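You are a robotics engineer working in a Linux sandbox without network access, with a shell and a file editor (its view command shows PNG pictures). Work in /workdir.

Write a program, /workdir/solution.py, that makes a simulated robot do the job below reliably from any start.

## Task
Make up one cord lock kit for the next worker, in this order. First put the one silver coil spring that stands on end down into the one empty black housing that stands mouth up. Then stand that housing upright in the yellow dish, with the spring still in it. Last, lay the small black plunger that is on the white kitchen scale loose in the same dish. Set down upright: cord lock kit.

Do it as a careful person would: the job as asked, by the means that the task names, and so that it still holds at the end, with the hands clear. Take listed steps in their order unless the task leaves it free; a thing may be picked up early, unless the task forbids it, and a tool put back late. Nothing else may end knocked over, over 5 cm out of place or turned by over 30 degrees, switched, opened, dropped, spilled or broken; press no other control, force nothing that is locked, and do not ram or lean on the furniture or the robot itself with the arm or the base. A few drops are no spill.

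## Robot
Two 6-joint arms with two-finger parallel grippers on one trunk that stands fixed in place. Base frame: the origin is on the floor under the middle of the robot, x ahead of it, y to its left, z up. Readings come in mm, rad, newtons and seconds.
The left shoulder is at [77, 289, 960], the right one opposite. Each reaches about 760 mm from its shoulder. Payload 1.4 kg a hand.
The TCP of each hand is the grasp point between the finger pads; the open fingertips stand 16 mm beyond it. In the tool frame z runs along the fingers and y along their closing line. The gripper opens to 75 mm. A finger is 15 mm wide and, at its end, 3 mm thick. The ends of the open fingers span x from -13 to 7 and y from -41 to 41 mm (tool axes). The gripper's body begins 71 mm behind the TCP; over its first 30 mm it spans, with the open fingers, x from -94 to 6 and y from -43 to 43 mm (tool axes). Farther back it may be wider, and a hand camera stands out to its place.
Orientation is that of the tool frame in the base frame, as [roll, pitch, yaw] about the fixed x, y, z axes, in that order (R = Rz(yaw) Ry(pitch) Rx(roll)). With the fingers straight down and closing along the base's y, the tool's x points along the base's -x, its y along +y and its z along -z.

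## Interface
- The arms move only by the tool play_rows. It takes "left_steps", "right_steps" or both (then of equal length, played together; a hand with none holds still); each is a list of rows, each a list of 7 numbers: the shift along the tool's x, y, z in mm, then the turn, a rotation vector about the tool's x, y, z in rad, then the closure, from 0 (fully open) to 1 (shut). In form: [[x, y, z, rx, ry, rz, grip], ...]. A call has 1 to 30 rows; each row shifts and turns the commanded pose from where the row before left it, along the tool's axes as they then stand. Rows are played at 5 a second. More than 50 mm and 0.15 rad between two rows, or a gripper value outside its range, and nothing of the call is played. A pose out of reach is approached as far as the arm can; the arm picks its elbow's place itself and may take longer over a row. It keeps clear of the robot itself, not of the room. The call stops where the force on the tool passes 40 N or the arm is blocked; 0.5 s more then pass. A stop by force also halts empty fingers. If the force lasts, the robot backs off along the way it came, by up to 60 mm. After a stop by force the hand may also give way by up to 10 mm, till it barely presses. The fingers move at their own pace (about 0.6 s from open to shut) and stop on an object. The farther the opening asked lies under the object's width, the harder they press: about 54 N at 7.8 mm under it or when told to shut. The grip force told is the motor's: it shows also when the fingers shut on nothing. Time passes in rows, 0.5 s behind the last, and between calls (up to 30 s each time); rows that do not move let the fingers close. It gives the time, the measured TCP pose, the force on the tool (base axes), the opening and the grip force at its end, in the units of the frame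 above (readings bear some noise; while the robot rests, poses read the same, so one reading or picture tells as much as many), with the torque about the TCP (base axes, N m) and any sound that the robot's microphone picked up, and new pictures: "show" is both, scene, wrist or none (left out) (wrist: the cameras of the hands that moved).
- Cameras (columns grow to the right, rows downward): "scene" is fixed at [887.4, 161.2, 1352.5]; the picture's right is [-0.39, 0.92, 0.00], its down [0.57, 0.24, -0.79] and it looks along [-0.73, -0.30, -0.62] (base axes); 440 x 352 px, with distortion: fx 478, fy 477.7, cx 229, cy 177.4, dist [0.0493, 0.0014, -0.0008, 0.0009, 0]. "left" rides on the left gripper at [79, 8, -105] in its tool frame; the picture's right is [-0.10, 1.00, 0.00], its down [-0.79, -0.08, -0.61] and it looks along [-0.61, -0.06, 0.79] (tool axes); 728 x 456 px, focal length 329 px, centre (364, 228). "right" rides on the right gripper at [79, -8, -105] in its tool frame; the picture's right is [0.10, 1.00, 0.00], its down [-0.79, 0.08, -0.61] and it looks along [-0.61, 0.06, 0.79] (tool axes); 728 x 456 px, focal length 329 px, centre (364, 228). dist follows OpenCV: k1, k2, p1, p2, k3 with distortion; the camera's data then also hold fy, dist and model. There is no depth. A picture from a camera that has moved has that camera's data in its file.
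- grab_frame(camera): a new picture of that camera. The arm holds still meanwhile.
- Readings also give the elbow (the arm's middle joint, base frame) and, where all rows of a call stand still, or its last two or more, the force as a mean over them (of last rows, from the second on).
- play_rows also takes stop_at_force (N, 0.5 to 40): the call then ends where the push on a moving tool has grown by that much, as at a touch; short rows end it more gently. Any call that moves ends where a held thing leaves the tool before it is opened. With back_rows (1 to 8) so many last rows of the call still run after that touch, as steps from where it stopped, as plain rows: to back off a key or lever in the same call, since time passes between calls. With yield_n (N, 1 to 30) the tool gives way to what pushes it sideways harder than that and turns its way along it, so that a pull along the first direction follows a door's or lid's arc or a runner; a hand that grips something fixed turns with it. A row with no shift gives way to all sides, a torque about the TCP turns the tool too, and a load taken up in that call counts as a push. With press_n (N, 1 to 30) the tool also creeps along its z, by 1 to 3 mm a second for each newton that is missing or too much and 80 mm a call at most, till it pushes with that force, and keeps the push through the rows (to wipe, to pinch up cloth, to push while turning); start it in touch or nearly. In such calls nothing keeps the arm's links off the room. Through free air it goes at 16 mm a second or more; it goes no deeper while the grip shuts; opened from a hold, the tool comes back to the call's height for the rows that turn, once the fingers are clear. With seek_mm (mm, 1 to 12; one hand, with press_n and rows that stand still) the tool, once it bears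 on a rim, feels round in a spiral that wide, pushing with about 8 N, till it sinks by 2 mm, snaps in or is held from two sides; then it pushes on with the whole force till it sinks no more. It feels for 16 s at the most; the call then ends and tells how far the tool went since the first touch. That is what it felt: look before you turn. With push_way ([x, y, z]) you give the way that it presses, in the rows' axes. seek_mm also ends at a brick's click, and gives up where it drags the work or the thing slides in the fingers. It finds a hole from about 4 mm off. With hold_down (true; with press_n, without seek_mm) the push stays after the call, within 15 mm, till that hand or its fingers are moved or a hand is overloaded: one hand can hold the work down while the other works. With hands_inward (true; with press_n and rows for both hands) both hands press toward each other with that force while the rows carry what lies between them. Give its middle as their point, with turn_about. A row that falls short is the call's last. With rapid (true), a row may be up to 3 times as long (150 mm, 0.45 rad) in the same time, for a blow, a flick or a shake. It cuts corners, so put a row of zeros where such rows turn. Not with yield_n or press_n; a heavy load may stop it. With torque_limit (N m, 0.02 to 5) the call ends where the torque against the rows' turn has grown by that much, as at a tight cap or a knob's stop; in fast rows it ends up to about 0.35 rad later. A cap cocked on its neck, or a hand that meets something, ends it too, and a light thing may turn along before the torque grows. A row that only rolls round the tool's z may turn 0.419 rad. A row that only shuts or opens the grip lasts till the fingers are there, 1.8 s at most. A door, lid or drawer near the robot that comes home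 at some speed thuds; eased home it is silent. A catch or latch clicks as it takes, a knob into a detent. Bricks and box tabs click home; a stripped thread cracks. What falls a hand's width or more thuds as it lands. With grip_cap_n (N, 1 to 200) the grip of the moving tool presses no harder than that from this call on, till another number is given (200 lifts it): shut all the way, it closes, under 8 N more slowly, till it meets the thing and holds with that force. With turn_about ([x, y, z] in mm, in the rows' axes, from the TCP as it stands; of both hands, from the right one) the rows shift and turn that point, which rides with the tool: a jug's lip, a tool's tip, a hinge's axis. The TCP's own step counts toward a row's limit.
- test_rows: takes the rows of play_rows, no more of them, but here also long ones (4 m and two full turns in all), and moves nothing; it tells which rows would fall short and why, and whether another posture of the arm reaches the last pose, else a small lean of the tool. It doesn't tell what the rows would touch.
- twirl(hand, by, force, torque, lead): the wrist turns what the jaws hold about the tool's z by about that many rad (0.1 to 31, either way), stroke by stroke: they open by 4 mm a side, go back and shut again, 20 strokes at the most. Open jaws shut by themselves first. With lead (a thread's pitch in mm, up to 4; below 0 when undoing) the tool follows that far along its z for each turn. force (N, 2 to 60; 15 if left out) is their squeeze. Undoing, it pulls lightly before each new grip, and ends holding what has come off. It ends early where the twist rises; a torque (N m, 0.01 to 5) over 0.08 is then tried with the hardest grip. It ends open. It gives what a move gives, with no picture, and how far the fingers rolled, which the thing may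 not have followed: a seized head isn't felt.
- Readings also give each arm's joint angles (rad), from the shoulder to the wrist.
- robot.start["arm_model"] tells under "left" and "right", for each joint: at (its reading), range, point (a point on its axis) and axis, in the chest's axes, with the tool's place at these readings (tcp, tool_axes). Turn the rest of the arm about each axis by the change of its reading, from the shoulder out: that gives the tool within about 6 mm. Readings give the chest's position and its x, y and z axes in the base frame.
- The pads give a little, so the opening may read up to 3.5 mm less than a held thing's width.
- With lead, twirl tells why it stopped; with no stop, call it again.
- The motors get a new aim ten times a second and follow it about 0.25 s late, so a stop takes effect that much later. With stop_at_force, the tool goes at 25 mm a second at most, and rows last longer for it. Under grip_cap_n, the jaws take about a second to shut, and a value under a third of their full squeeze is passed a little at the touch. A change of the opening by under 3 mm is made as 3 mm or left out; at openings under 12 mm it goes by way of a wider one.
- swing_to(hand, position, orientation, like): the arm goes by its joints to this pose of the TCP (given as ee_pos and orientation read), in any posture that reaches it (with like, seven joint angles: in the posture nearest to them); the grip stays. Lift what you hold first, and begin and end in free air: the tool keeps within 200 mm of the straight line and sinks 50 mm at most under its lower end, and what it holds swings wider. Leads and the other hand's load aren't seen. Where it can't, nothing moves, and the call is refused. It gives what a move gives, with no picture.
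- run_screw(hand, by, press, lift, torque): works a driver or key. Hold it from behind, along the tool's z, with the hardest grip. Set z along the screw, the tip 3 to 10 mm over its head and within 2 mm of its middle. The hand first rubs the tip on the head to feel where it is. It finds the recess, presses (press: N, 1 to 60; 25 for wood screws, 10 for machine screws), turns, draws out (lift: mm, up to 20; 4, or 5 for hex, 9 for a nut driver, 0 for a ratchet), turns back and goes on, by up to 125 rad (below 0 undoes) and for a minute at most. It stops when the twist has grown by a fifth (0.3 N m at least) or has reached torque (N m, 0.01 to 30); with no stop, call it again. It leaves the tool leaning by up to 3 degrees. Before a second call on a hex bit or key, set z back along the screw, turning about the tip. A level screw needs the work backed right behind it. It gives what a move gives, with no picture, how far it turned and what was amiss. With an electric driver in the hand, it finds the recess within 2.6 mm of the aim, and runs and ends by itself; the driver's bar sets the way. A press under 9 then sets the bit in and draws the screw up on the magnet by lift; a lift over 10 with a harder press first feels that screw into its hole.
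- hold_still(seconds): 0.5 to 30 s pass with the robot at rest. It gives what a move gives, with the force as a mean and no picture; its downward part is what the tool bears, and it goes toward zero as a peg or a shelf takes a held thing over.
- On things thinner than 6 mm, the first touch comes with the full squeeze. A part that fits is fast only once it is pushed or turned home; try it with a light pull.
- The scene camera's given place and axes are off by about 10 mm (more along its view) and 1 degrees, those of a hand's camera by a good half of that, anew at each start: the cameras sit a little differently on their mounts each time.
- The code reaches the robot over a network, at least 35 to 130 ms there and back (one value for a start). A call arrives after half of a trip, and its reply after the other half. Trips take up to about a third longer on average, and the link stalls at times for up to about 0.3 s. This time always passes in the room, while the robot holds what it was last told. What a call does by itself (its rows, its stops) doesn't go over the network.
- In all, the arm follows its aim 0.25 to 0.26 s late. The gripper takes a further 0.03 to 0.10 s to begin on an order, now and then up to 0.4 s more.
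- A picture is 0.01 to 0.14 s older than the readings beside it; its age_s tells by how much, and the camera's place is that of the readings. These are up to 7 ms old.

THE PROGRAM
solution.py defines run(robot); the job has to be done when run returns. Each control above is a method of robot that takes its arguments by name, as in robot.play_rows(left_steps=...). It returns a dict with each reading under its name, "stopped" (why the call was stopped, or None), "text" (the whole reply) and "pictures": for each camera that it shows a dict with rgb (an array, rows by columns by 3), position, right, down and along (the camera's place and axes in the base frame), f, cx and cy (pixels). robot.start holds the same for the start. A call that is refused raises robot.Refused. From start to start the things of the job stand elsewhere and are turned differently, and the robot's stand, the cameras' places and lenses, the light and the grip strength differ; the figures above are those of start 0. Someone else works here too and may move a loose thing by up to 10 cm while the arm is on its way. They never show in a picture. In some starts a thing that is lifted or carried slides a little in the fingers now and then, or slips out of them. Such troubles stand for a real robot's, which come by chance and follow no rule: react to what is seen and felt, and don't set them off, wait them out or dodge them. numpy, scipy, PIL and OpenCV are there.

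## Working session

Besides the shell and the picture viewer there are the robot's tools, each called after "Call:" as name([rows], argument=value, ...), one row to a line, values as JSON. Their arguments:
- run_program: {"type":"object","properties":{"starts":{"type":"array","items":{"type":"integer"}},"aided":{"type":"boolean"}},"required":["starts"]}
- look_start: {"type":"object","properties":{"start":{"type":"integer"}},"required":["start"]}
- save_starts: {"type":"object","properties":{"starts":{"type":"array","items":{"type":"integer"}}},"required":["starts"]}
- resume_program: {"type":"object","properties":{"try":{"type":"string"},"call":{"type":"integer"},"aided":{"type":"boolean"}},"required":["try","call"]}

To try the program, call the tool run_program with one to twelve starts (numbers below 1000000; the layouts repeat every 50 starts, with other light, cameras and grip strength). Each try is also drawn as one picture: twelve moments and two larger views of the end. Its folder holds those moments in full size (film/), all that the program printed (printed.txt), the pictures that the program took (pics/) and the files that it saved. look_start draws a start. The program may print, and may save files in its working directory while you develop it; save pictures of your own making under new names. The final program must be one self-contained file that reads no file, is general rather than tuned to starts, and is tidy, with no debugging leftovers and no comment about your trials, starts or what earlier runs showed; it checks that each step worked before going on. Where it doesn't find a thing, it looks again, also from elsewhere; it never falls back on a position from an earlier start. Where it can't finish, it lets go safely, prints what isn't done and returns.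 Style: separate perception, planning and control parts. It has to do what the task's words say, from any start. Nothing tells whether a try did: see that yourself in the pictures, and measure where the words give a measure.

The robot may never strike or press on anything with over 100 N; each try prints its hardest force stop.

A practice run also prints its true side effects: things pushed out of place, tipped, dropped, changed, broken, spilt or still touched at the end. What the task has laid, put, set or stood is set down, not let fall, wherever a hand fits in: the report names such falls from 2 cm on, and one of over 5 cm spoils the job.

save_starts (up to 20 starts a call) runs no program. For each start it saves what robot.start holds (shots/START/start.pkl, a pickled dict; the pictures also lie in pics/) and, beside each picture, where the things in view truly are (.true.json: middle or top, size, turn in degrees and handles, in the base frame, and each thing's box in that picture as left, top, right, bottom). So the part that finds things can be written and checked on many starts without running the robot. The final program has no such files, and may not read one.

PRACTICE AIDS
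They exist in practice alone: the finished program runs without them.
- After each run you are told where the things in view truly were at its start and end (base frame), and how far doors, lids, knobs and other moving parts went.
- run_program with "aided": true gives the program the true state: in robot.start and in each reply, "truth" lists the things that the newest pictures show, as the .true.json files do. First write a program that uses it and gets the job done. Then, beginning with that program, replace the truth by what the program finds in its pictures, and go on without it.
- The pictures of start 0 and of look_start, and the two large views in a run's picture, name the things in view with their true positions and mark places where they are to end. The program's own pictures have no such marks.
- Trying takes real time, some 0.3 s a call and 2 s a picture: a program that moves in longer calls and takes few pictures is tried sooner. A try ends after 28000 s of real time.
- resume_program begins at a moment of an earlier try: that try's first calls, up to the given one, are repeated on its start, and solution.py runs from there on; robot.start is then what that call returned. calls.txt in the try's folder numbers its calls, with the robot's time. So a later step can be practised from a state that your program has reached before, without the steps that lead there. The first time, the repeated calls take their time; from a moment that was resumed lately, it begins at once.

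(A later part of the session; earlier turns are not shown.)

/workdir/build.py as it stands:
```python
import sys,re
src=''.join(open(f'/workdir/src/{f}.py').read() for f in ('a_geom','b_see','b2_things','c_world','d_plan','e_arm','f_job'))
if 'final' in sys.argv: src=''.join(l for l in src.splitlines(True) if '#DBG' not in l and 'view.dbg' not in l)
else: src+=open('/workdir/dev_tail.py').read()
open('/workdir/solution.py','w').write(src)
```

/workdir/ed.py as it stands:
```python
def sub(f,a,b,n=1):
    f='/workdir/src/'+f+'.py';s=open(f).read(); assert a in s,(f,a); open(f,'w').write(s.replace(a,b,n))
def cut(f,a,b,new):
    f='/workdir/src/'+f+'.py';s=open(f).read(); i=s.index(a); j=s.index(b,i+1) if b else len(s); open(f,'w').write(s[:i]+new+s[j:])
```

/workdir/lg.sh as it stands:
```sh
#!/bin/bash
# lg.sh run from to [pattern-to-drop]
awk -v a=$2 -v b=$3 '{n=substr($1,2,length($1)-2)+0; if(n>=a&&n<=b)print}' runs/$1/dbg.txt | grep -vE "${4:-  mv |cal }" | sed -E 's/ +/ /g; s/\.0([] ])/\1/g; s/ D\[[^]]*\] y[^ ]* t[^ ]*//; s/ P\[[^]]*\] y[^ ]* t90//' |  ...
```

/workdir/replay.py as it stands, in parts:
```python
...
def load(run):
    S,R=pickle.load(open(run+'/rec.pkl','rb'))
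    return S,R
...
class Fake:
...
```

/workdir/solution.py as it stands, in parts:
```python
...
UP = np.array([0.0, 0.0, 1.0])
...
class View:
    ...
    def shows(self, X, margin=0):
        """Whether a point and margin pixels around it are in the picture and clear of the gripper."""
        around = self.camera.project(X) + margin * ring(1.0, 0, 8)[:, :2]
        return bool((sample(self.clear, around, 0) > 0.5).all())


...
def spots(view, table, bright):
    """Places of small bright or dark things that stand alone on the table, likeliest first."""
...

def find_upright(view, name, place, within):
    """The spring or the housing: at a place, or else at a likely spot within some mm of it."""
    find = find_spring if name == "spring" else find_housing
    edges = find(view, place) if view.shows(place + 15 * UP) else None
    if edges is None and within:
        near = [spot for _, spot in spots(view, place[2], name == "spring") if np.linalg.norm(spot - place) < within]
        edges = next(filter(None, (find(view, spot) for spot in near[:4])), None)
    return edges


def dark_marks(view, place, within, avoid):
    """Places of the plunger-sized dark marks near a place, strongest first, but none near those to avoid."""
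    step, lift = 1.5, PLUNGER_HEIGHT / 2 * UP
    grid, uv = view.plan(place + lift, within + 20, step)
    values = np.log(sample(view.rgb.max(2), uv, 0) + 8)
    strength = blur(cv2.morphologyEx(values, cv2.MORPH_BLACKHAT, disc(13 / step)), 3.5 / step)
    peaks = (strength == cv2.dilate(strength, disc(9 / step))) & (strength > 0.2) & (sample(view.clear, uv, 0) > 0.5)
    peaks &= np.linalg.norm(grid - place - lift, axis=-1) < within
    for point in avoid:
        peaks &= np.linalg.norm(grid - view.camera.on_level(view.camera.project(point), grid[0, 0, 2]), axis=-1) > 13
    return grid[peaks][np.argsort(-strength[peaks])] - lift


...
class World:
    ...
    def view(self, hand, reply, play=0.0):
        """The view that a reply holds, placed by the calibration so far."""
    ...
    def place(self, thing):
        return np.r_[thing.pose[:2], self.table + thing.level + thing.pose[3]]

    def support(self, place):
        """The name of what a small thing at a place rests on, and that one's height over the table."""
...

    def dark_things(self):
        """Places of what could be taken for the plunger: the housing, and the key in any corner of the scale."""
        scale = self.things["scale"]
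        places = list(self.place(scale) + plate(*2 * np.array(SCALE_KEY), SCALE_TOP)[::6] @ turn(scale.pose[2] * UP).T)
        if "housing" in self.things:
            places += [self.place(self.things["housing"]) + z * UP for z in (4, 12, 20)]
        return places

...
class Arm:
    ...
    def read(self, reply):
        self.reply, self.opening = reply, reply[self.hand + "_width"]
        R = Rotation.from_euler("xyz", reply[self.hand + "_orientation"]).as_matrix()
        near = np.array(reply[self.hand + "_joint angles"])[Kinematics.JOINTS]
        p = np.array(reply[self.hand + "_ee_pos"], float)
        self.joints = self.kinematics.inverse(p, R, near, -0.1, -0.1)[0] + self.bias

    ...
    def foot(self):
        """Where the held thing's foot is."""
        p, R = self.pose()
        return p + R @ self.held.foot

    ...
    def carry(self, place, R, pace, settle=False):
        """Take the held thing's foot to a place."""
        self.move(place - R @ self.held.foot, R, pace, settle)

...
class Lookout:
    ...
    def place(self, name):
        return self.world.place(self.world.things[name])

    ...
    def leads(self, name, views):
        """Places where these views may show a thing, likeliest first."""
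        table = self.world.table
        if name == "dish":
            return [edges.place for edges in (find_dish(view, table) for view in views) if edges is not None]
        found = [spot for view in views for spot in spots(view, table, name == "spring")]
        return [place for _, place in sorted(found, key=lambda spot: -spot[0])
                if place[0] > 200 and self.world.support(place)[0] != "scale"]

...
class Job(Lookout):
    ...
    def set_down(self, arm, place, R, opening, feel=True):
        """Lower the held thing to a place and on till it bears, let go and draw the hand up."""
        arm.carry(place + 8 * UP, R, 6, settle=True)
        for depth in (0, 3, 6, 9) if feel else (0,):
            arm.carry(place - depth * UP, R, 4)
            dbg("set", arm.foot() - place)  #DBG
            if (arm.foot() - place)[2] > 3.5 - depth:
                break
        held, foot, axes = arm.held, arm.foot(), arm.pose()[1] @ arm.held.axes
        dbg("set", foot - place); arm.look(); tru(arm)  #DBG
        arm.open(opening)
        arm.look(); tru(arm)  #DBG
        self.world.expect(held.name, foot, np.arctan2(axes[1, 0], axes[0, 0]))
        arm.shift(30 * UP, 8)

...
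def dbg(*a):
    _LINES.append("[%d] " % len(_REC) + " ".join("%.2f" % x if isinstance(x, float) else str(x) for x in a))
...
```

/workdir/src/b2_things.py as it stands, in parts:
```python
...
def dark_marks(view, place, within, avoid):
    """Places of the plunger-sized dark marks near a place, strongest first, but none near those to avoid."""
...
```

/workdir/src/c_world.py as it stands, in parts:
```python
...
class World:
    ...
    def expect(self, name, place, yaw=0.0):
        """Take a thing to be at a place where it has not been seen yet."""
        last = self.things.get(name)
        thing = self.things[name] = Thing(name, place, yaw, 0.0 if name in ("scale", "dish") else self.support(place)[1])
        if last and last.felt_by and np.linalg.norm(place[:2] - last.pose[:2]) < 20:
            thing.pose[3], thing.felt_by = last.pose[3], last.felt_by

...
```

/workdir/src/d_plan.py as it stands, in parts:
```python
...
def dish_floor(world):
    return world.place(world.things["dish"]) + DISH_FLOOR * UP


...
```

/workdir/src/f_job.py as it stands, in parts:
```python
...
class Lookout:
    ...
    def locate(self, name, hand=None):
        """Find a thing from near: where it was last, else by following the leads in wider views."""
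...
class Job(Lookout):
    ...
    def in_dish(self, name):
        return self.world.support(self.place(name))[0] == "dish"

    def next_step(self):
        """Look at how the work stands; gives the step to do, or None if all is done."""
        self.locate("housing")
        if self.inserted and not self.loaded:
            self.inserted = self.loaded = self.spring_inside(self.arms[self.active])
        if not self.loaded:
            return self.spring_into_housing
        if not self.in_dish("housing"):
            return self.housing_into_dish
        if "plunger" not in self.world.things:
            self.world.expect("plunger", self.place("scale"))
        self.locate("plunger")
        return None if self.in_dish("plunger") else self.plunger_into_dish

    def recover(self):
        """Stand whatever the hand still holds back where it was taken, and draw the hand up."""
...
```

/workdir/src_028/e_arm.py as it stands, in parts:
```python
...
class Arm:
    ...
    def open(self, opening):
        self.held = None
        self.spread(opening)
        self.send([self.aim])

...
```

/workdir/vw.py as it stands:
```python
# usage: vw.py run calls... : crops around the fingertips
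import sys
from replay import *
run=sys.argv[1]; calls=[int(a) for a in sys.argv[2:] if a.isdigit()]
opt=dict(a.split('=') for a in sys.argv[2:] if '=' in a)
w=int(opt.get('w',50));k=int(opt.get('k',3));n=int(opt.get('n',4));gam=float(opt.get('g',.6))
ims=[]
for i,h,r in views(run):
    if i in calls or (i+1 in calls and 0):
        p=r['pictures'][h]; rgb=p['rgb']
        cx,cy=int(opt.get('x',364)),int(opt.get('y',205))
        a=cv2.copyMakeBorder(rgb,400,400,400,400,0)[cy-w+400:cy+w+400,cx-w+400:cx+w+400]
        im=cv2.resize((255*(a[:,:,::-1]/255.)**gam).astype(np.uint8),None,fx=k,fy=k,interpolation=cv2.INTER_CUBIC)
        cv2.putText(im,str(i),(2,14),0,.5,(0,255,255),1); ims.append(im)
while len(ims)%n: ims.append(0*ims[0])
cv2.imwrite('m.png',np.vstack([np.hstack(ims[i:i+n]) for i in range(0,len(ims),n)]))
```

```bash
cd /workdir; ./lg.sh 029_start129 128 175 "cal " | head -70; grep -h "PINCH\|sink" runs/029*/dbg.txt
```

```text
[128] mv r 1 True lag [ -4.8 0.1 -12.4 7.4 -2.3 -7] miss [-1.8 0.6 -0.8]
[129] see housing [-0.2 -0.4 0] 32 0.54 glint 2.13
[129] take housing miss [-0.8 -1.9 0.7]
[130] mv r 1 True lag [ -5.1 0.7 -11.6 6.5 -4.8 -6.9] miss [-1.2 0.2 -0.2]
[131] see housing [0.2 0.1 0] 30 0.49 glint 1.44
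[131] take housing miss [-0.7 -1.6 0.2]
[132] mv r 1 True lag [ -6.6 0.5 -15.5 8.1 -2.9 -8.2] miss [-2.2 0.9 -1.1]
[133] see housing [-0.2 0.1 0] 26 0.50 glint 1.48
[133] take housing miss [-0.5 -2 1.3]
[134] mv r 1 True lag [-5.2 -0.2 -9.1 2.1 -0.5 -3.7] miss [-0.8 0.7 0.1]
[135] see housing [ 0.1 -0.5 0] 28 0.53 glint 1.83
[135] take housing miss [-1.2 -0.9 0.1]
[136] PINCH 0.00 26.68
[139] mv r 2 False lag [ -6.2 -11.8 -14.5 10.8 -4.6 -5.5] miss [0.9 0.4 0.7]
[140] mv r 15 False lag [-10.3 -6 -14.5 13.3 -1.8 4.3] miss [2 0.7 2.6]
[141] see housing [ 1.6 -0.7 0] 30 0.67 glint 3.09
[142] mv r 7 False lag [ -1.9 -8.9 -9.5 5.7 -1.6 -11.3] miss [-0.6 0.4 -0.4]
[143] see housing [-0.8 2.3 0] 28 0.65 glint 1.48
[144] mv r 7 False lag [-10 14.7 -13.5 8.4 -2.9 0.3] miss [0.8 0.6 1.9]
[145] see housing [ 1.1 -2.1 0] 32 0.67 glint 2.34
[146] mv r 4 False lag [-11.3 28.7 -36.8 20.7 -12.5 -6.9] miss [-0.9 0.9 3.1]
[147] see dish [-16.9 -8.9 -0.3] 0 0
[148] mv r 4 False lag [ -8.1 8.6 -24.2 12.4 -7.4 -7.4] miss [-1.1 0.2 -3.6]
[149] see dish [1.4 0.2 0.7] 0 0
[149] HOUSING right [30 0.6]
[150] mv r 5 False lag [ -1.6 -20.5 4.3 -0.2 4.7 4.4] miss [ 1.2 0.2 -1.6]
[151] see housing [0.3 0.7 0] 28 0.71 glint 3.09
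[152] mv r 7 False lag [ 0.2 -16.3 12 -9.2 -1.8 -11.3] miss [ 2 -0.9 1.9]
[153] see housing [0.3 1.1 0] 28 0.60 glint 2.33
[154] mv r 8 False lag [ -6.4 -10.9 1.5 -0.1 -0.7 5.7] miss [ 1.7 -0.8 1.7]
[155] mv r 1 False lag [-4.5 14.1 -4.5 3.2 2 4.8] miss [ 0.3 -2 0.6]
[156] see housing [-0.1 -2.2 -0] 28 0.78 glint 0.94
[158] mv r 5 True lag [-4 -0.9 -1 -1.1 -2.3 -4.1] miss [ 1.9 -0.2 1.5]
[159] see housing [ 0.4 1.4 -0] 29 0.77 glint 0.54
[160] mv r 4 True lag [-2 -0.1 -2.8 -1.1 -3.9 -3.8] miss [ 0.9 -1.2 1]
[161] see housing [ 0.3 -0.3 0.1] 29 0.76 glint 0.67
[162] mv r 3 True lag [-2.7 -1.6 1.2 -2.6 -2.6 -4.2] miss [ 1.9 -0.4 1.1]
[163] see housing [ 0 -0.1 -0.1] 29 0.75 glint 0.57
[163] take housing miss [-2.1 0.5 -1.1]
[164] mv r 1 True lag [-3.5 -1.2 -4 3.3 -3.2 -5] miss [ 0.7 -0.1 0.2]
[165] see housing [-0.3 0.3 -0.1] 29 0.75 glint 0.56
[165] take housing miss [-0.9 0.6 -0.6]
[166] gripped housing 11.20 17.90 [ 9.1 0 22.9]
[167] mv r 5 False lag [-3.9 -8.8 -9.5 3.9 -3.6 -3.2] miss [ 0.7 -0.1 1.8]
[169] mv r 10 False lag [ -6.5 25.7 -27.1 17.5 -0.4 4.7] miss [0.4 1.2 4]
[170] see dish [-1.8 0.1 -1] 0 0
[172] mv r 8 True lag [ -3 5.4 -13.3 6.6 -6.3 -0.4] miss [-0.2 -1.1 1.2]
[173] mv r 3 False lag [-3.9 21.7 0.4 -6.2 -4.5 5] miss [ 0.9 -1 5.1]
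[173] set [ 1.4 -0.7 5.1]
[173] set [ 1.4 -0.7 5.1]
[118] sink 4.50 False -1.59 4.61
[120] sink 5.80 True -1.07 7.36
[122] sink 5.80 True 0.54 5.93
[137] PINCH 0.00 28.03
[99] sink 4.50 False 0.62 4.19
[101] sink 5.80 True -1.10 5.80
[103] sink 5.80 True 0.37 5.77
[118] PINCH 0.00 26.15
[99] sink 4.50 False -0.28 5.06
[114] PINCH 0.00 26.11
[100] sink 4.50 False -1.32 2.71
[102] sink 5.50 False 1.58 2.43
[111] sink 4.50 False 1.23 3.05
[113] sink 5.80 True 1.10 5.82
[115] sink 5.80 True -0.30 6.53
[134] PINCH 0.00 27.26
[133] sink 4.50 False -1.42 4.57
[135] sink 5.80 True 1.14 5.38
[137] sink 5.80 True 0.24 6.50
[154] PINCH 0.00 26.48
[116] sink 4.50 False -0.69 4.17
[118] sink 5.80 True -0.96 7.23
[120] sink 5.80 True -1.09 6.14
[122] sink 5.80 True -0.38 5.04
[139] PINCH 0.00 27.18
[115] sink 4.50 False 0.46 3.55
[136] PINCH 0.00 26.68
[103] sink 4.50 False 0.15 2.52
[105] sink 5.50 False 0.02 3.86
[118] PINCH 0.00 27.06
```

```bash
cd /workdir && ./lg.sh 029_start121 180 216; ./lg.sh 029_start128 18 60
```

```text
[183] see dish [-0.5 0.8 -0.8] 0 0
[186] set [ 0.1 -0.2 2.1]
[186] set [ 0.1 -0.2 2.1]
[193] see housing [1.4 0.5 0] 18 0.78 glint 0.82
[195] see housing [-1.5 -2 0] 22 0.74 glint 1.52
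[197] see plunger NOT FOUND 2.42
[199] see plunger [-8.9 -5.7 -0] 22 0.53
[201] see plunger NOT FOUND 2.07
[203] see plunger NOT FOUND 2.53
[214] TROUBLE the plunger was not found
[24] see housing [-20.6 -5.5 0] -2 0.61 glint 1.49
[26] see housing [-1.4 -3.6 -0] -1 0.68 glint 0.96
[28] see housing [2 4 0] 0 0.49 glint 1.79
[30] see spring [-6.3 14.1 -0] 0 0.58
[32] see spring [3.1 4.1 0] 0 0.19
[34] see spring [-5.8 -3.4 0] 0 0.23
[34] TURN left [ 0 20.7] None
[36] see housing [-2.4 -0.7 0] 4 0.54 glint 0.96
[39] see housing [-0.9 -0.4 0] 5 0.53 glint 0.52
[41] see housing [-1.5 0.4 0] 2 0.46 glint 0.67
[43] see housing [ 26.8 -74.4 -0] 67 0.47 glint 0.91
[43] TROUBLE the housing is no longer where it was
[47] see housing [-6.9 1.8 0] 67 0.70 glint 1.06
[49] see housing [2.8 1.9 0] 68 0.73 glint 1.00
[51] see spring [-0.4 0.4 -0] 0 0.31
[53] see spring [2.9 1.8 0] 0 0.23
[53] TURN left [ 0 -82] None
[56] see housing [-2.2 -1 0] 67 0.63 glint 0.31
[59] see housing [0.7 0 0] 67 0.64 glint 0.29
```

```bash
cd /workdir && ./lg.sh 029_start129 169 199 "cal " | head -40; python vw.py runs/029_start129 168 170 174 176 179 181 w=90 k=2 n=3 y=190
```

```text
[169] mv r 10 False lag [ -6.5 25.7 -27.1 17.5 -0.4 4.7] miss [0.4 1.2 4]
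[170] see dish [-1.8 0.1 -1] 0 0
[172] mv r 8 True lag [ -3 5.4 -13.3 6.6 -6.3 -0.4] miss [-0.2 -1.1 1.2]
[173] mv r 3 False lag [-3.9 21.7 0.4 -6.2 -4.5 5] miss [ 0.9 -1 5.1]
[173] set [ 1.4 -0.7 5.1]
[173] set [ 1.4 -0.7 5.1]
[177] mv r 4 False lag [ -3.1 -13.6 -8.3 5.8 -4.8 -0.8] miss [ 0.7 -0.3 0.5]
[178] mv r 1 False lag [ -4.1 -15 -8.4 0.9 -3.5 1.8] miss [-0.7 0.3 -0.8]
[179] mv r 5 False lag [-10.9 8.1 -50.8 28.8 -3.2 -3.3] miss [-1.7 2.7 -0.5]
[180] see housing [16.5 3.7 0] 30 0.54 glint 1.75
[181] mv r 4 False lag [ -3.8 21.3 -24.2 6.5 -7.8 -8.4] miss [ 0.6 -1.4 2]
[182] see housing [-1.6 -3.1 0] 112 0.51 glint 2.48
[183] mv r 7 False lag [ 1 14.5 -3.3 4.8 1.1 2.6] miss [ 1.5 -0.9 3.9]
[184] see housing [-4.4 8.3 0] 118 0.46 glint 1.46
[185] mv r 4 False lag [ -3.7 -8.4 -10.2 7.2 -2.6 -3.9] miss [ 0.2 -0.7 -1.1]
[186] see housing [-5.8 -8.3 0] 30 0.46 glint 2.25
[187] mv r 4 False lag [ -4.6 0.1 -28.4 13.9 -4.7 -3.5] miss [-13.6 -0.5 8.2]
[188] mv r 2 False lag [-4.7 3.8 -2.6 0.2 2.4 -6.5] miss [-2.8 -0.8 5.8]
[190] mv r 3 False lag [-0.3 12.7 -4.1 4.4 0.7 -6.7] miss [ 0.7 -0.2 2.5]
[192] mv r 3 False lag [ -1 -5.7 -15.7 6 0.1 -3.6] miss [-1.4 -2.7 -1.9]
[194] mv r 3 False lag [ 3.4 16.4 -20.1 -1.4 -4.7 0.1] miss [-1.1 -1.2 -0.2]
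[196] mv r 10 False lag [-3.2 -4.8 0.7 7.4 1.1 -5.2] miss [-0.2 -1 1.5]
[197] TROUBLE the housing was not found
[199] mv r 1 False lag [ 2.6 11.5 1.1 5.1 1.4 5.3] miss [-0.9 -0.4 0.1]
```

View /workdir/m.png

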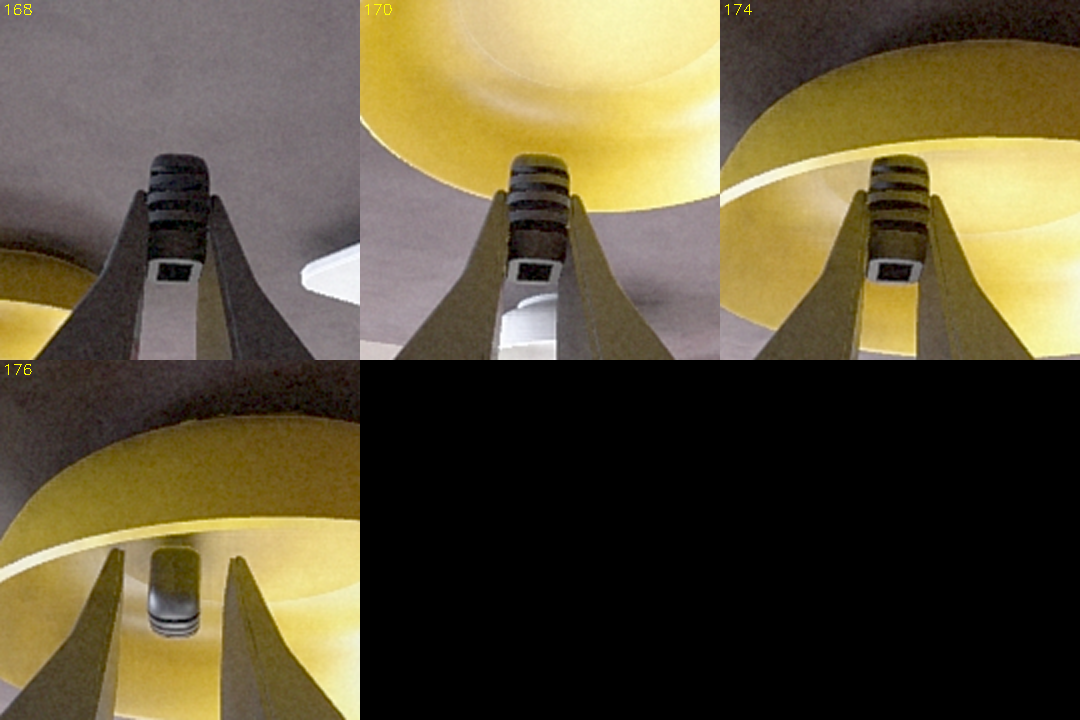

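```bash
cd /workdir && for d in runs/029* runs/025*; do echo $d; grep -E "^\[[0-9]+\] set |HOUSING|PLUNGER|TURN" $d/dbg.txt | sed -E 's/ +/ /g' | tr '\n' ';' | cut -c1-700; echo; done
```

```text
runs/029_start116
[37] TURN right [45.0 62.4] [414.3 -75.9 748.3];[62] set [-1.8 0.5 -1.3];[63] set [ 2.5 1.8 -1.9];[64] set [ 5.0 2.7 -2.2];[64] set [ 5.0 2.7 -2.2];[175] HOUSING right [45.0 0.3];[197] set [-0.6 -1.1 1.7];[198] set [ 2.3 -0.2 1.0];[198] set [ 2.3 -0.2 1.0];[237] PLUNGER left 12.00 23.00;[256] set [ 1.6 -1.0 5.1];[256] set [ 1.6 -1.0 5.1];

runs/029_start120
[32] TURN right [ 0.0 -54.4] None;[47] set [-0.1 0.7 1.1];[48] set [ 0.7 -0.3 -0.3];[49] set [-0.0 0.9 -0.5];[49] set [-0.0 0.9 -0.5];[131] HOUSING right [30.0 0.0];[153] set [-0.6 1.4 1.5];[154] set [ 0.2 0.2 -0.5];[155] set [ 0.7 0.2 -0.7];[155] set [ 0.7 0.2 -0.7];[172] PLUNGER right 27.00 23.00;[191] set [-0.0 0.4 3.1];[191] set [-0.0 0.4 3.1];

runs/029_start121
[34] TURN right [ 0.0 -66.4] None;[49] set [-0.6 -1.0 0.5];[50] set [-0.8 -0.4 0.3];[51] set [-0.8 -0.4 0.2];[51] set [-0.8 -0.4 0.2];[127] HOUSING right [36.0 1.4];[149] set [-0.0 1.0 3.0];[150] set [2.3 0.9 2.1];[150] set [2.3 0.9 2.1];[167] PLUNGER right 0.00 23.00;[186] set [ 0.1 -0.2 2.1];[186] set [ 0.1 -0.2 2.1];

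runs/029_start124
[32] TURN right [ 0.0 33.7] None;[47] set [1.1 0.3 0.9];[48] set [ 1.3 -0.1 -1.1];[49] set [ 1.2 0.3 -1.3];[49] set [ 1.2 0.3 -1.3];[147] HOUSING right [33.0 -0.8];[169] set [0.3 1.0 0.3];[170] set [0.2 0.8 0.2];[171] set [2.7 2.0 0.4];[171] set [2.7 2.0 0.4];[188] PLUNGER right 24.00 23.00;[207] set [0.8 0.3 0.9];[207] set [0.8 0.3 0.9];

runs/029_start126
[68] TURN right [ 0.0 15.2] None;[83] set [-0.5 -0.5 0.5];[84] set [-0.6 -0.6 -0.8];[85] set [-0.7 -0.6 -1.0];[85] set [-0.7 -0.6 -1.0];[167] HOUSING right [15.0 0.7];[189] set [0.1 0.8 2.0];[190] set [ 0.0 1.3 -0.5];[191] set [ 0.8 0.4 -0.9];[191] set [ 0.8 0.4 -0.9];[210] PLUNGER right 3.00 23.00;[229] set [-0.7 0.7 -1.2];[229] set [-0.7 0.7 -1.2];

runs/029_start128
[34] TURN left [ 0.0 20.7] None;[53] TURN left [ 0.0 -82.0] None;[68] set [ 0.5 -0.2 1.9];[69] set [-0.3 0.2 -1.2];[70] set [-0.4 -0.0 -1.4];[70] set [-0.4 -0.0 -1.4];[152] HOUSING left [18.0 -0.0];[174] set [ 1.1 -0.3 3.2];[175] set [ 0.8 -0.4 -0.4];[176] set [ 0.9 -0.6 -0.9];[176] set [ 0.9 -0.6 -0.9];[193] PLUNGER right 42.00 23.00;[236] set [-0.1 1.4 -0.4];[236] set [-0.1 1.4 -0.4];

runs/029_start129
[48] TURN right [ 0.0 -84.0] None;[63] set [-1.9 -0.7 0.1];[64] set [0.4 0.3 0.2];[65] set [ 0.0 0.7 -0.2];[65] set [ 0.0 0.7 -0.2];[149] HOUSING right [30.0 0.6];[173] set [ 1.4 -0.7 5.1];[173] set [ 1.4 -0.7 5.1];

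runs/029_start130
[34] TURN left [ 0.0 -66.6] None;[49] set [ 1.0 -1.4 4.4];[49] set [ 1.0 -1.4 4.4];[131] HOUSING left [24.0 -1.6];[153] set [-0.3 0.2 1.0];[154] set [ 1.1 -0.9 0.9];[154] set [ 1.1 -0.9 0.9];[171] PLUNGER left 0.00 23.00;[189] set [0.2 1.2 0.5];[189] set [0.2 1.2 0.5];

runs/025_start101
[32] TURN right [ 0.0 29.4] None;[53] set [0.2 0.1 0.2];[54] set [-0.0 0.5 0.0];[55] set [ 0.1 0.3 -0.2];[55] set [ 0.1 0.3 -0.2];[126] HOUSING right [12.0 -0.3];[148] set [1.4 1.1 3.2];[149] set [ 0.2 0.4 -0.9];[150] set [ 0.3 0.4 -1.0];[150] set [ 0.3 0.4 -1.0];[188] PLUNGER right 27.00 23.00;[215] set [-1.5 -0.7 0.5];

runs/025_start108
[38] TURN right [ 0.0 47.0] None;[55] set [0.3 0.5 0.9];[56] set [-0.1 0.4 -1.6];[57] set [-0.0 0.5 -1.8];[57] set [-0.0 0.5 -1.8];[187] set [-0.1 0.3 0.6];[188] set [ 0.2 0.4 -0.5];[189] set [ 0.2 0.4 -0.8];[189] set [ 0.2 0.4 -0.8];[282] set [-0.3 0.1 0.4];[283] set [-0.5 0.4 -0.7];[284] set [-0.4 0.5 -0.9];[284] set [-0.4 0.5 -0.9];[393] set [0.1 0.4 2.5];[394] set [0.1 0.4 2.3];[394] set [0.1 0.4 2.3];[483] set [1.1 0.4 1.2];[484] set [1.2 0.3 0.1];[485] set [ 1.2 0.3 -0.1];[485] set [ 1.2 0.3 -0.1];[588] set [ 0.3 -0.2 0.5];[589] set [ 0.1 -0.2 -0.8];[590] set [ 0.1 -0.3 -1.0];[590] set [ 0.1 -0.3 -1.0];[691] set [1.2 0.8 3.0];[692] set [1.1 1.0 2.8];[692] set [1.1 1.0 2.8];

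runs/025_start114
[30] TURN right [ 0.0 30.2] None;[45] set [0.4 0.2 0.9];[46] set [0.5 0.2 0.8];[46] set [0.5 0.2 0.8];[156] HOUSING right [45.0 -2.4];[182] set [3.6 1.5 6.6];[182] set [3.6 1.5 6.6];[219] PLUNGER right 45.00 31.00;[247] set [-0.6 0.8 2.3];

runs/025_start116
[37] TURN right [48.0 62.5] None;[55] set [1.4 0.7 0.6];[56] set [2.6 1.3 0.3];[57] set [4.4 2.0 0.3];[57] set [4.4 2.0 0.3];[167] HOUSING right [45.0 1.2];[188] set [ 0.8 -0.5 1.0];[189] set [ 2.4 0.3 -0.4];[190] set [ 2.6 0.6 -0.6];[190] set [ 2.6 0.6 -0.6];[229] PLUNGER left 12.00 23.00;[249] set [ 3.8 -1.4 7.4];

runs/025_start117
[28] TURN right [ 0.0 70.3] None;[44] set [-0.5 0.1 1.0];[45] set [-0.7 0.5 -1.0];[46] set [-0.7 0.6 -1.2];[46] set [-0.7 0.6 -1.2];[164] HOUSING left [42.0 78.0];[193] set [-0.8 0.7 0.1];[194] set [ 0.2 0.6 -0.3];[195] set [ 1.7 0.3 -0.6];[195] set [ 1.7 0.3 -0.6];[212] PLUNGER left 0.00 23.00;[231] set [-0.2 -0.6 2.7];

runs/025_start119
[70] TURN right [ 0.0 -49.3] [335.4 26.7 747.0];[89] set [1.0 0.7 1.8];[90] set [1.1 0.8 1.5];[90] set [1.1 0.8 1.5];[160] HOUSING right [36.0 -0.3];[182] set [0.1 0.5 2.1];[183] set [ 0.3 0.1 -0.3];[184] set [ 1.7 0.4 -0.5];[184] set [ 1.7 0.4 -0.5];[202] PLUNGER right 27.00 23.00;[231] set [ 1.4 -0.0 4.9];

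runs/025_start122
[39] TURN right [ 0.0 -60.2] None;[54] set [ 0.9 -0.1 0.8];[55] set [ 1.0 0.0 -0.9];[56] set [ 1.0 0.3 -1.1];[56] set [ 1.0 0.3 -1.1];[164] HOUSING right [39.0 0.8];[186] set [-0.8 -0.5 0.8];[187] set [ 0.3 -1.0 -0.1];[188] set [ 0.9 -0.6 -0.5];[188] set [ 0.9 -0.6 -0.5];[227] PLUNGER right 39.00 23.00;[253] set [-0.9 -0.3 1.9];

runs/025_start127
[60] TURN right [12.0 44.3] [357.0 9.8 751.2];[79] set [-1.0 -0.1 0.5];[80] set [-1.1 0.1 0.4];[81] set [-1.1 0.1 0.3];[81] set [-1.1 0.1 0.3];[157] HOUSING right [42.0 -1.2];[179] set [ 0.2 -1.6 3.4];[180] set [ 0.3 -1.0 0.5];[181] set [ 0.1 -0.9 -1.1];[181] set [ 0.1 -0.9 -1.1];[199] PLUNGER right 48.00 23.00;[223] set [-0.4 -1.5 2.1];
```

```bash
cd /workdir && python vw.py runs/029_start121 197 199 201 203 w=130 k=2 n=2 y=130 g=0.8; cp m.png m1.png; python vw.py runs/029_start128 36 39 41 43 47 49 w=180 k=1 n=3 y=170
```

```text
(no output)
```

View /workdir/m1.png

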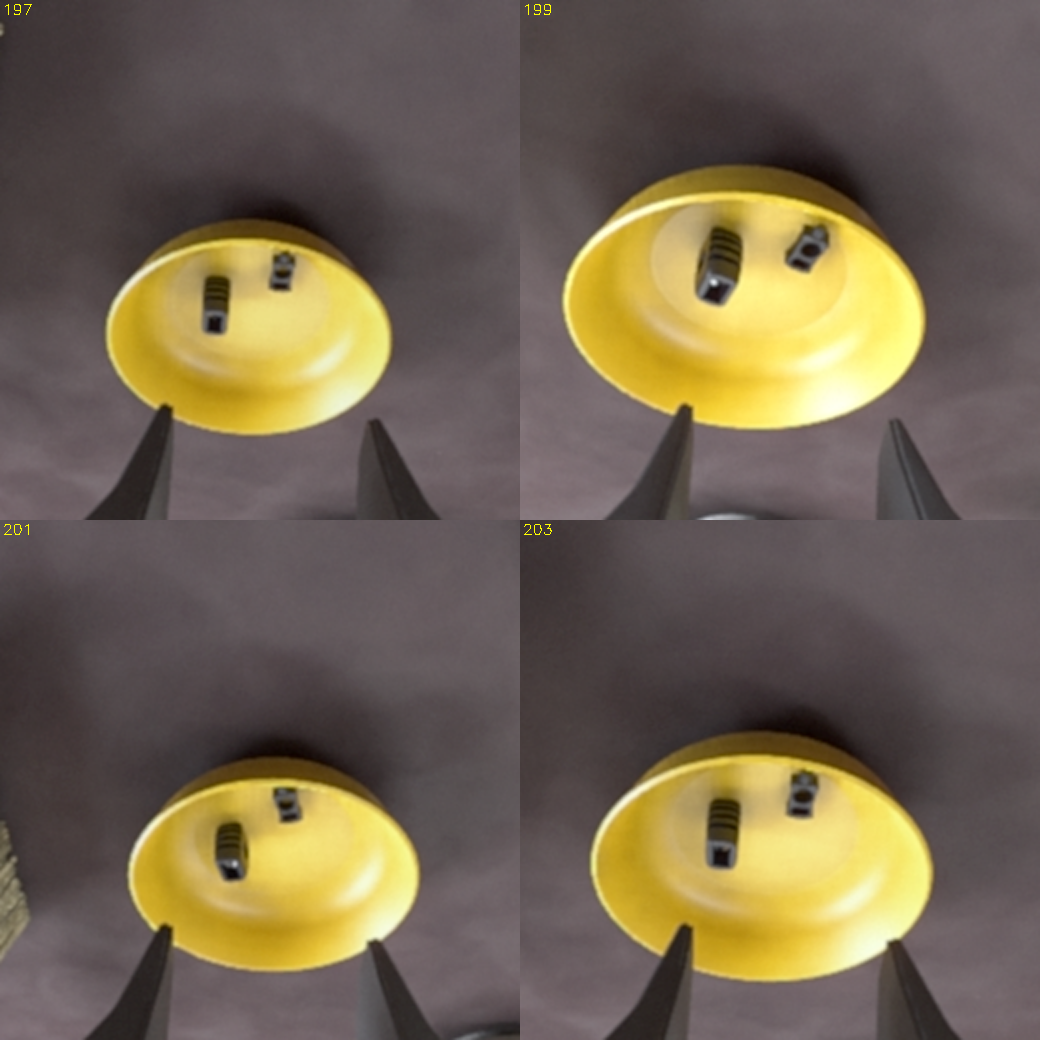

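View /workdir/m.png

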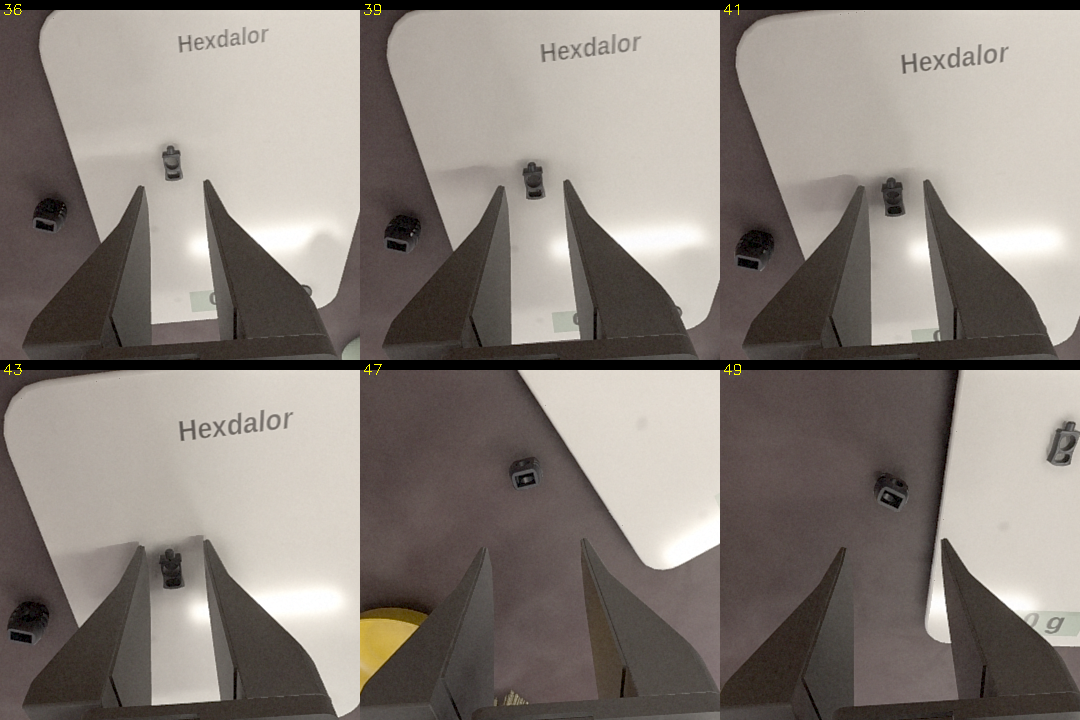

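```bash
cd /workdir && cat > t65.py <<'E'
import glob,pickle,numpy as np,sys
np.set_printoptions(suppress=True,precision=0)
names={"yellow dish":"D","coil spring":"S","cord lock housing with spring":"H","cord lock plunger":"P","kitchen scale":"K","hand brush":"B","green drinking bottle":"G"}
seen=set()
for f in sorted(glob.glob('runs/*/rec.pkl')):
    try: S,R=pickle.load(open(f,'rb'))
    except Exception as e: continue
    if 'truth' not in S: continue
    seen.add(f.split('start')[1].split('/')[0])
    last={};near={}
    def upd(r,i):
        for t in r.get('truth',[]):
            if t['name'] not in names: continue
            k=names[t['name']];p=np.array(t.get('centre',t.get('top')))
            if k=='P' and p[1]>430: continue
            if k in last and np.linalg.norm(p-last[k][0])>8 and near[k]>35: print(f,k,last[k][1],i,last[k][0],p,'nearest hand',round(near[k]))
            last[k]=(p,i);near[k]=1e9
    upd(S,0)
    pos={}
    for i,(n,kw,c) in enumerate(R):
        for h in('left','right'):
            if h+'_ee_pos' in c: pos[h]=np.array(c[h+'_ee_pos'])
        for k in last:
            for h in pos: near[k]=min(near[k],np.linalg.norm(pos[h]-last[k][0])-(60 if k=='D' else 25))
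        upd(c,i+1)
        for k in last:
            for h in pos: near[k]=min(near[k],np.linalg.norm(pos[h]-last[k][0])-(60 if k=='D' else 25))
print(len(seen),sorted(map(int,seen)))
E
python t65.py | tail -30; grep -l "left the tool" runs/*/calls.txt runs/*/printed.txt 2>/dev/null | head
```

```text
runs/012_start18/rec.pkl G 245 246 [600. 307. 849.] [610. 307. 851.] nearest hand 55
runs/012_start18/rec.pkl G 247 252 [610. 307. 851.] [600. 306. 849.] nearest hand 57
runs/012_start18/rec.pkl G 255 256 [625. 301. 852.] [601. 306. 849.] nearest hand 40
runs/012_start18/rec.pkl G 286 287 [601. 306. 849.] [612. 301. 851.] nearest hand 69
runs/012_start18/rec.pkl G 288 289 [612. 301. 851.] [606. 307. 850.] nearest hand 74
runs/012_start18/rec.pkl G 292 293 [601. 306. 849.] [624. 294. 852.] nearest hand 48
runs/012_start18/rec.pkl G 294 295 [624. 294. 852.] [601. 306. 849.] nearest hand 56
runs/012_start18/rec.pkl G 318 319 [618. 299. 852.] [602. 306. 849.] nearest hand 35
32 [0, 1, 2, 3, 4, 5, 6, 7, 8, 9, 10, 11, 12, 13, 14, 15, 16, 17, 18, 19, 22, 23, 25, 27, 101, 108, 114, 116, 117, 119, 122, 127]
runs/021_start14/printed.txt
runs/027_start101/printed.txt
```

```bash
cd /workdir && cat runs/021_start14/printed.txt runs/027_start101/printed.txt | cut -c1-200; n=$(grep -m1 "left the tool" runs/021_start14/printed.txt | cut -d' ' -f1); ./lg.sh 021_start14 $((n-14)) $((n+3)) "cal "; n=$(grep -m1 "left the tool" runs/027_start101/printed.txt | cut -d' ' -f1); ./lg.sh 027_start101 $((n-8)) $((n+3)) "cal "
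```

```text
213 the right arm was stopped: stopped in row 30 (right hand): the held thing left the tool; the commanded pose is now the measured one
235 the plunger was not found
Not done: the plunger was not found
97 the grip did not get the spring right
278 the right arm was stopped: stopped in row 6 (right hand): the held thing left the tool; the commanded pose is now the measured one
302 the spring was not found
Not done: the spring was not found
[199] see plunger [-0.3 -1.5 -0] -179 0.33
[200] mv r 4 True lag [ -0.8 -13.4 17.2 -12.6 -7.6 1] miss [-0.3 -0.8 -3.1]
[201] see plunger [-0.1 -1.1 -0] -177 0.31
[202] mv r 2 True lag [-1.5 -3.1 9.5 -3.2 -4.1 1.1] miss [1.4 0.3 2.4]
[203] see plunger [-0.7 -0.6 -0] -177 0.29
[203] take plunger miss [-1.4 0.4 -2.8]
[204] mv r 1 True lag [ -1.2 -8.4 20.9 -15.1 -3.2 1.9] miss [0.8 0.2 1.4]
[205] see plunger [-0.1 -0.4 -0] -176 0.28
[205] take plunger miss [-0.9 -0.3 -1.1]
[206] mv r 4 True lag [-1.5 -6 13.1 -6.1 -3 2.4] miss [0.8 0 0.9]
[207] see plunger [-1.1 -1.9 -0] -175 0.30
[207] take plunger miss [-0.9 -1.4 -0.7]
[208] gripped plunger 16.40 12.40 [ 8.1 0 15.8]
[209] mv r 3 False lag [ -0.8 -21.3 -9.2 8.7 -4 1.5] miss [-1.7 -0.4 -5.9]
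[210] truth S[680 -61 779] y-78 t23 H[682 -60 769] y23 t0
[211] mv r 9 False lag [-2.7 3.2 18.4 -8.5 3.2 1.2] miss [ 1.4 -0.3 2.7]
[211] truth S[680 -61 779] y-78 t23 H[682 -60 769] y23 t0
[212] see dish [-0.8 0.4 -1.3] 0 0
[213] TROUBLE the right arm was stopped: stopped in row 30 (right hand): the held thing left the tool; the commanded pose is now the measured one
[214] truth S[681 -61 779] y-78 t23 H[682 -60 769] y23 t0
[216] mv r 3 False lag [ 1.3 -8 -30 21.3 -1 0.3] miss [-1.8 -0.4 -3.9]
[270] mv r 4 False lag [ 1.5 7.7 10.4 -16.6 0.3 3.9] miss [-1.2 -0.1 1]
[271] mouth None
[271] aim [ -2.9 -0.2 -10]
[271] truth S[394 -82 770] y-147 t3 H[393 -83 763] y-147 t15
[272] mv r 2 False lag [ 1.8 7.9 4.4 -22 0.2 2.3] miss [ 0.3 -0.2 2.8]
[273] mouth None
[273] aim [ -1.2 -0.2 -10]
[273] truth S[396 -82 770] y-147 t3 H[394 -82 763] y-146 t17
[273] DEEP False -1.30 -1.20 -0.18 -9.99
[274] mv r 4 False lag [ 0.5 9.3 -13.7 10.3 -0.2 1.4] miss [-0.5 0.3 -1.1]
[275] mouth None
[275] aim [ 0.9 -0.2 -5.5]
[275] truth S[398 -80 774] y-147 t3 H[396 -82 763] y-146 t24
[275] BACK True 1.30 0.87 -0.16 -5.53
[276] mv r 3 False lag [ 0.2 16 6.1 -13.8 -0.3 1.4] miss [-0.7 0.4 3.3]
[277] mouth None
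[277] aim [ 0.9 -0.5 -7.9]
[277] truth S[398 -80 772] y-147 t3 H[395 -82 763] y-146 t23
[277] DEEP False 1.30 0.85 -0.49 -7.89
[278] TROUBLE the right arm was stopped: stopped in row 6 (right hand): the held thing left the tool; the commanded pose is now the measured one
[279] truth S[405 -76 758] y-149 t75 H[405 -76 760] y-149 t79
[281] mv r 4 True lag [ 1.1 -7.9 2.6 -5.6 0.3 2.9] miss [-0.6 0.3 -0.7]
```

```bash
cd /workdir && cat > p3.py <<'E'
from ed import *
cut('b2_things','def find_upright','def dark_marks','''def find_upright(view, name, place, within, possible):
    """The spring or the housing: at a place, or else at a likely spot within some mm of it, where that is possible."""
    def places():
        if view.shows(place + 15 * UP):
            yield place
        yield from [spot for _, spot in spots(view, place[2], name == "spring")
                    if np.linalg.norm(spot - place) < within and possible(spot)][:4]

    finds = ((find_spring if name == "spring" else find_housing)(view, spot) for spot in places())
    return next((edges for edges in finds if edges is not None and possible(edges.place)), None)


''')
sub('f_job','find_upright(view, name, place, within)','find_upright(view, name, place, within, world.off_scale)')
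sub('f_job','if place[0] > 200 and self.world.support(place)[0] != "scale"]','if place[0] > 200 and self.world.off_scale(place)]')
sub('c_world','''    def dark_things''','''    def off_scale(self, place):
        return self.support(place)[0] != "scale"

    def dark_things''')
cut('f_job','''        for depth in (0, 3, 6, 9) if feel''','''        held, foot, axes = arm.held''','''        for depth in range(0, 13, 3):
            before = (arm.foot() - place)[2]
            arm.carry(place - depth * UP, R, 4)
            height = (arm.foot() - place)[2]
            dbg("set", arm.foot() - place)  #DBG
            if height + depth > 3.5 and before - height < 1.2 or height < 2.5 and not feel:
                break
''')
E
python p3.py; python build.py; cat > t66.py <<'E'
# dark marks in the dish, per view, with the world as the replay had it
import sys,glob
from replay import *
for run in sorted(glob.glob('runs/029*')):
    G={};exec(compile(open(run+'/solution.py').read(),'s','exec'),G)
    out=[]
    L=G['Lookout'];old=L.sight
    def sight(s,arm,name,*a,**k):
        r=old(s,arm,name,*a,**k);W=s.world
        if 'housing' in W.things and 'dish' in W.things and W.support(s.place('housing'))[0]=='dish' and not arm.held and s.view.shows(G['dish_floor'](W),10) and np.linalg.norm(s.view.camera.p-G['dish_floor'](W))<330:
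            m=G['dark_marks'](s.view,G['dish_floor'](W),36,W.dark_things())
            out.append('%d:%s%d'%(len(G['_REC']),name[0],len(m)))
        return r
    L.sight=sight
    try: G['_main'](G['_Rec'](Fake(run)))
    except End: pass
    print(run,[l.split()[0] for l in open(run+'/dbg.txt') if 'PLUNGER' in l],out,flush=True)
E
time python t66.py
```

```text
runs/029_start116 ['[237]'] ['205:h0', '207:h0', '209:h0', '239:p0', '242:p0', '244:p0', '246:p0', '248:p0', '265:h1', '267:h1', '271:p1', '273:p1']
runs/029_start120 ['[172]'] ['164:h0', '166:h0', '198:h1', '200:h1', '202:p1', '204:p1', '206:p1']
214 the plunger was not found
Not done: the plunger was not found
runs/029_start121 ['[167]'] ['157:h0', '159:h0', '161:h0', '193:h1', '195:h1', '197:p1', '199:p1', '201:p1', '203:p1']
runs/029_start124 ['[188]'] ['178:h0', '180:h0', '182:h0', '214:h1', '216:h1', '220:p1', '222:p1']
runs/029_start126 ['[210]'] ['198:h0', '200:h0', '202:h0', '204:p0', '210:p0', '215:p0', '217:p0', '219:p0', '221:p0', '236:h1', '238:h1', '240:p1', '242:p1', '244:p1']
43 the housing is no longer where it was
runs/029_start128 ['[193]'] ['183:h0', '185:h0', '187:h0', '243:h1', '245:h1', '247:p1', '249:p1', '251:p1']
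197 the housing was not found
Not done: the housing was not found
runs/029_start129 [] ['182:h0', '184:h0', '186:h0']
runs/029_start130 ['[171]'] ['161:h0', '163:h0', '165:h0', '169:p0', '171:p0', '173:p0', '175:p0', '177:p0', '179:p0', '181:p0', '196:h1', '198:h1', '200:p1', '202:p1', '204:p1']
real	3m5.632s
user	3m38.051s
sys	0m1.002s
```

```bash
cd /workdir && cat > p3.py <<'E'
from ed import *
sub('f_job','''            self.world.expect("plunger", self.place("scale"))
        self.locate("plunger")
''','''            self.world.expect("plunger", self.place("scale"))
        if self.in_dish("plunger") and len(dark_marks(self.view, dish_floor(self.world), 36, self.world.dark_things())):
            return None
        self.locate("plunger")
''')
E
python p3.py; python build.py
```

```text
(no output)
```

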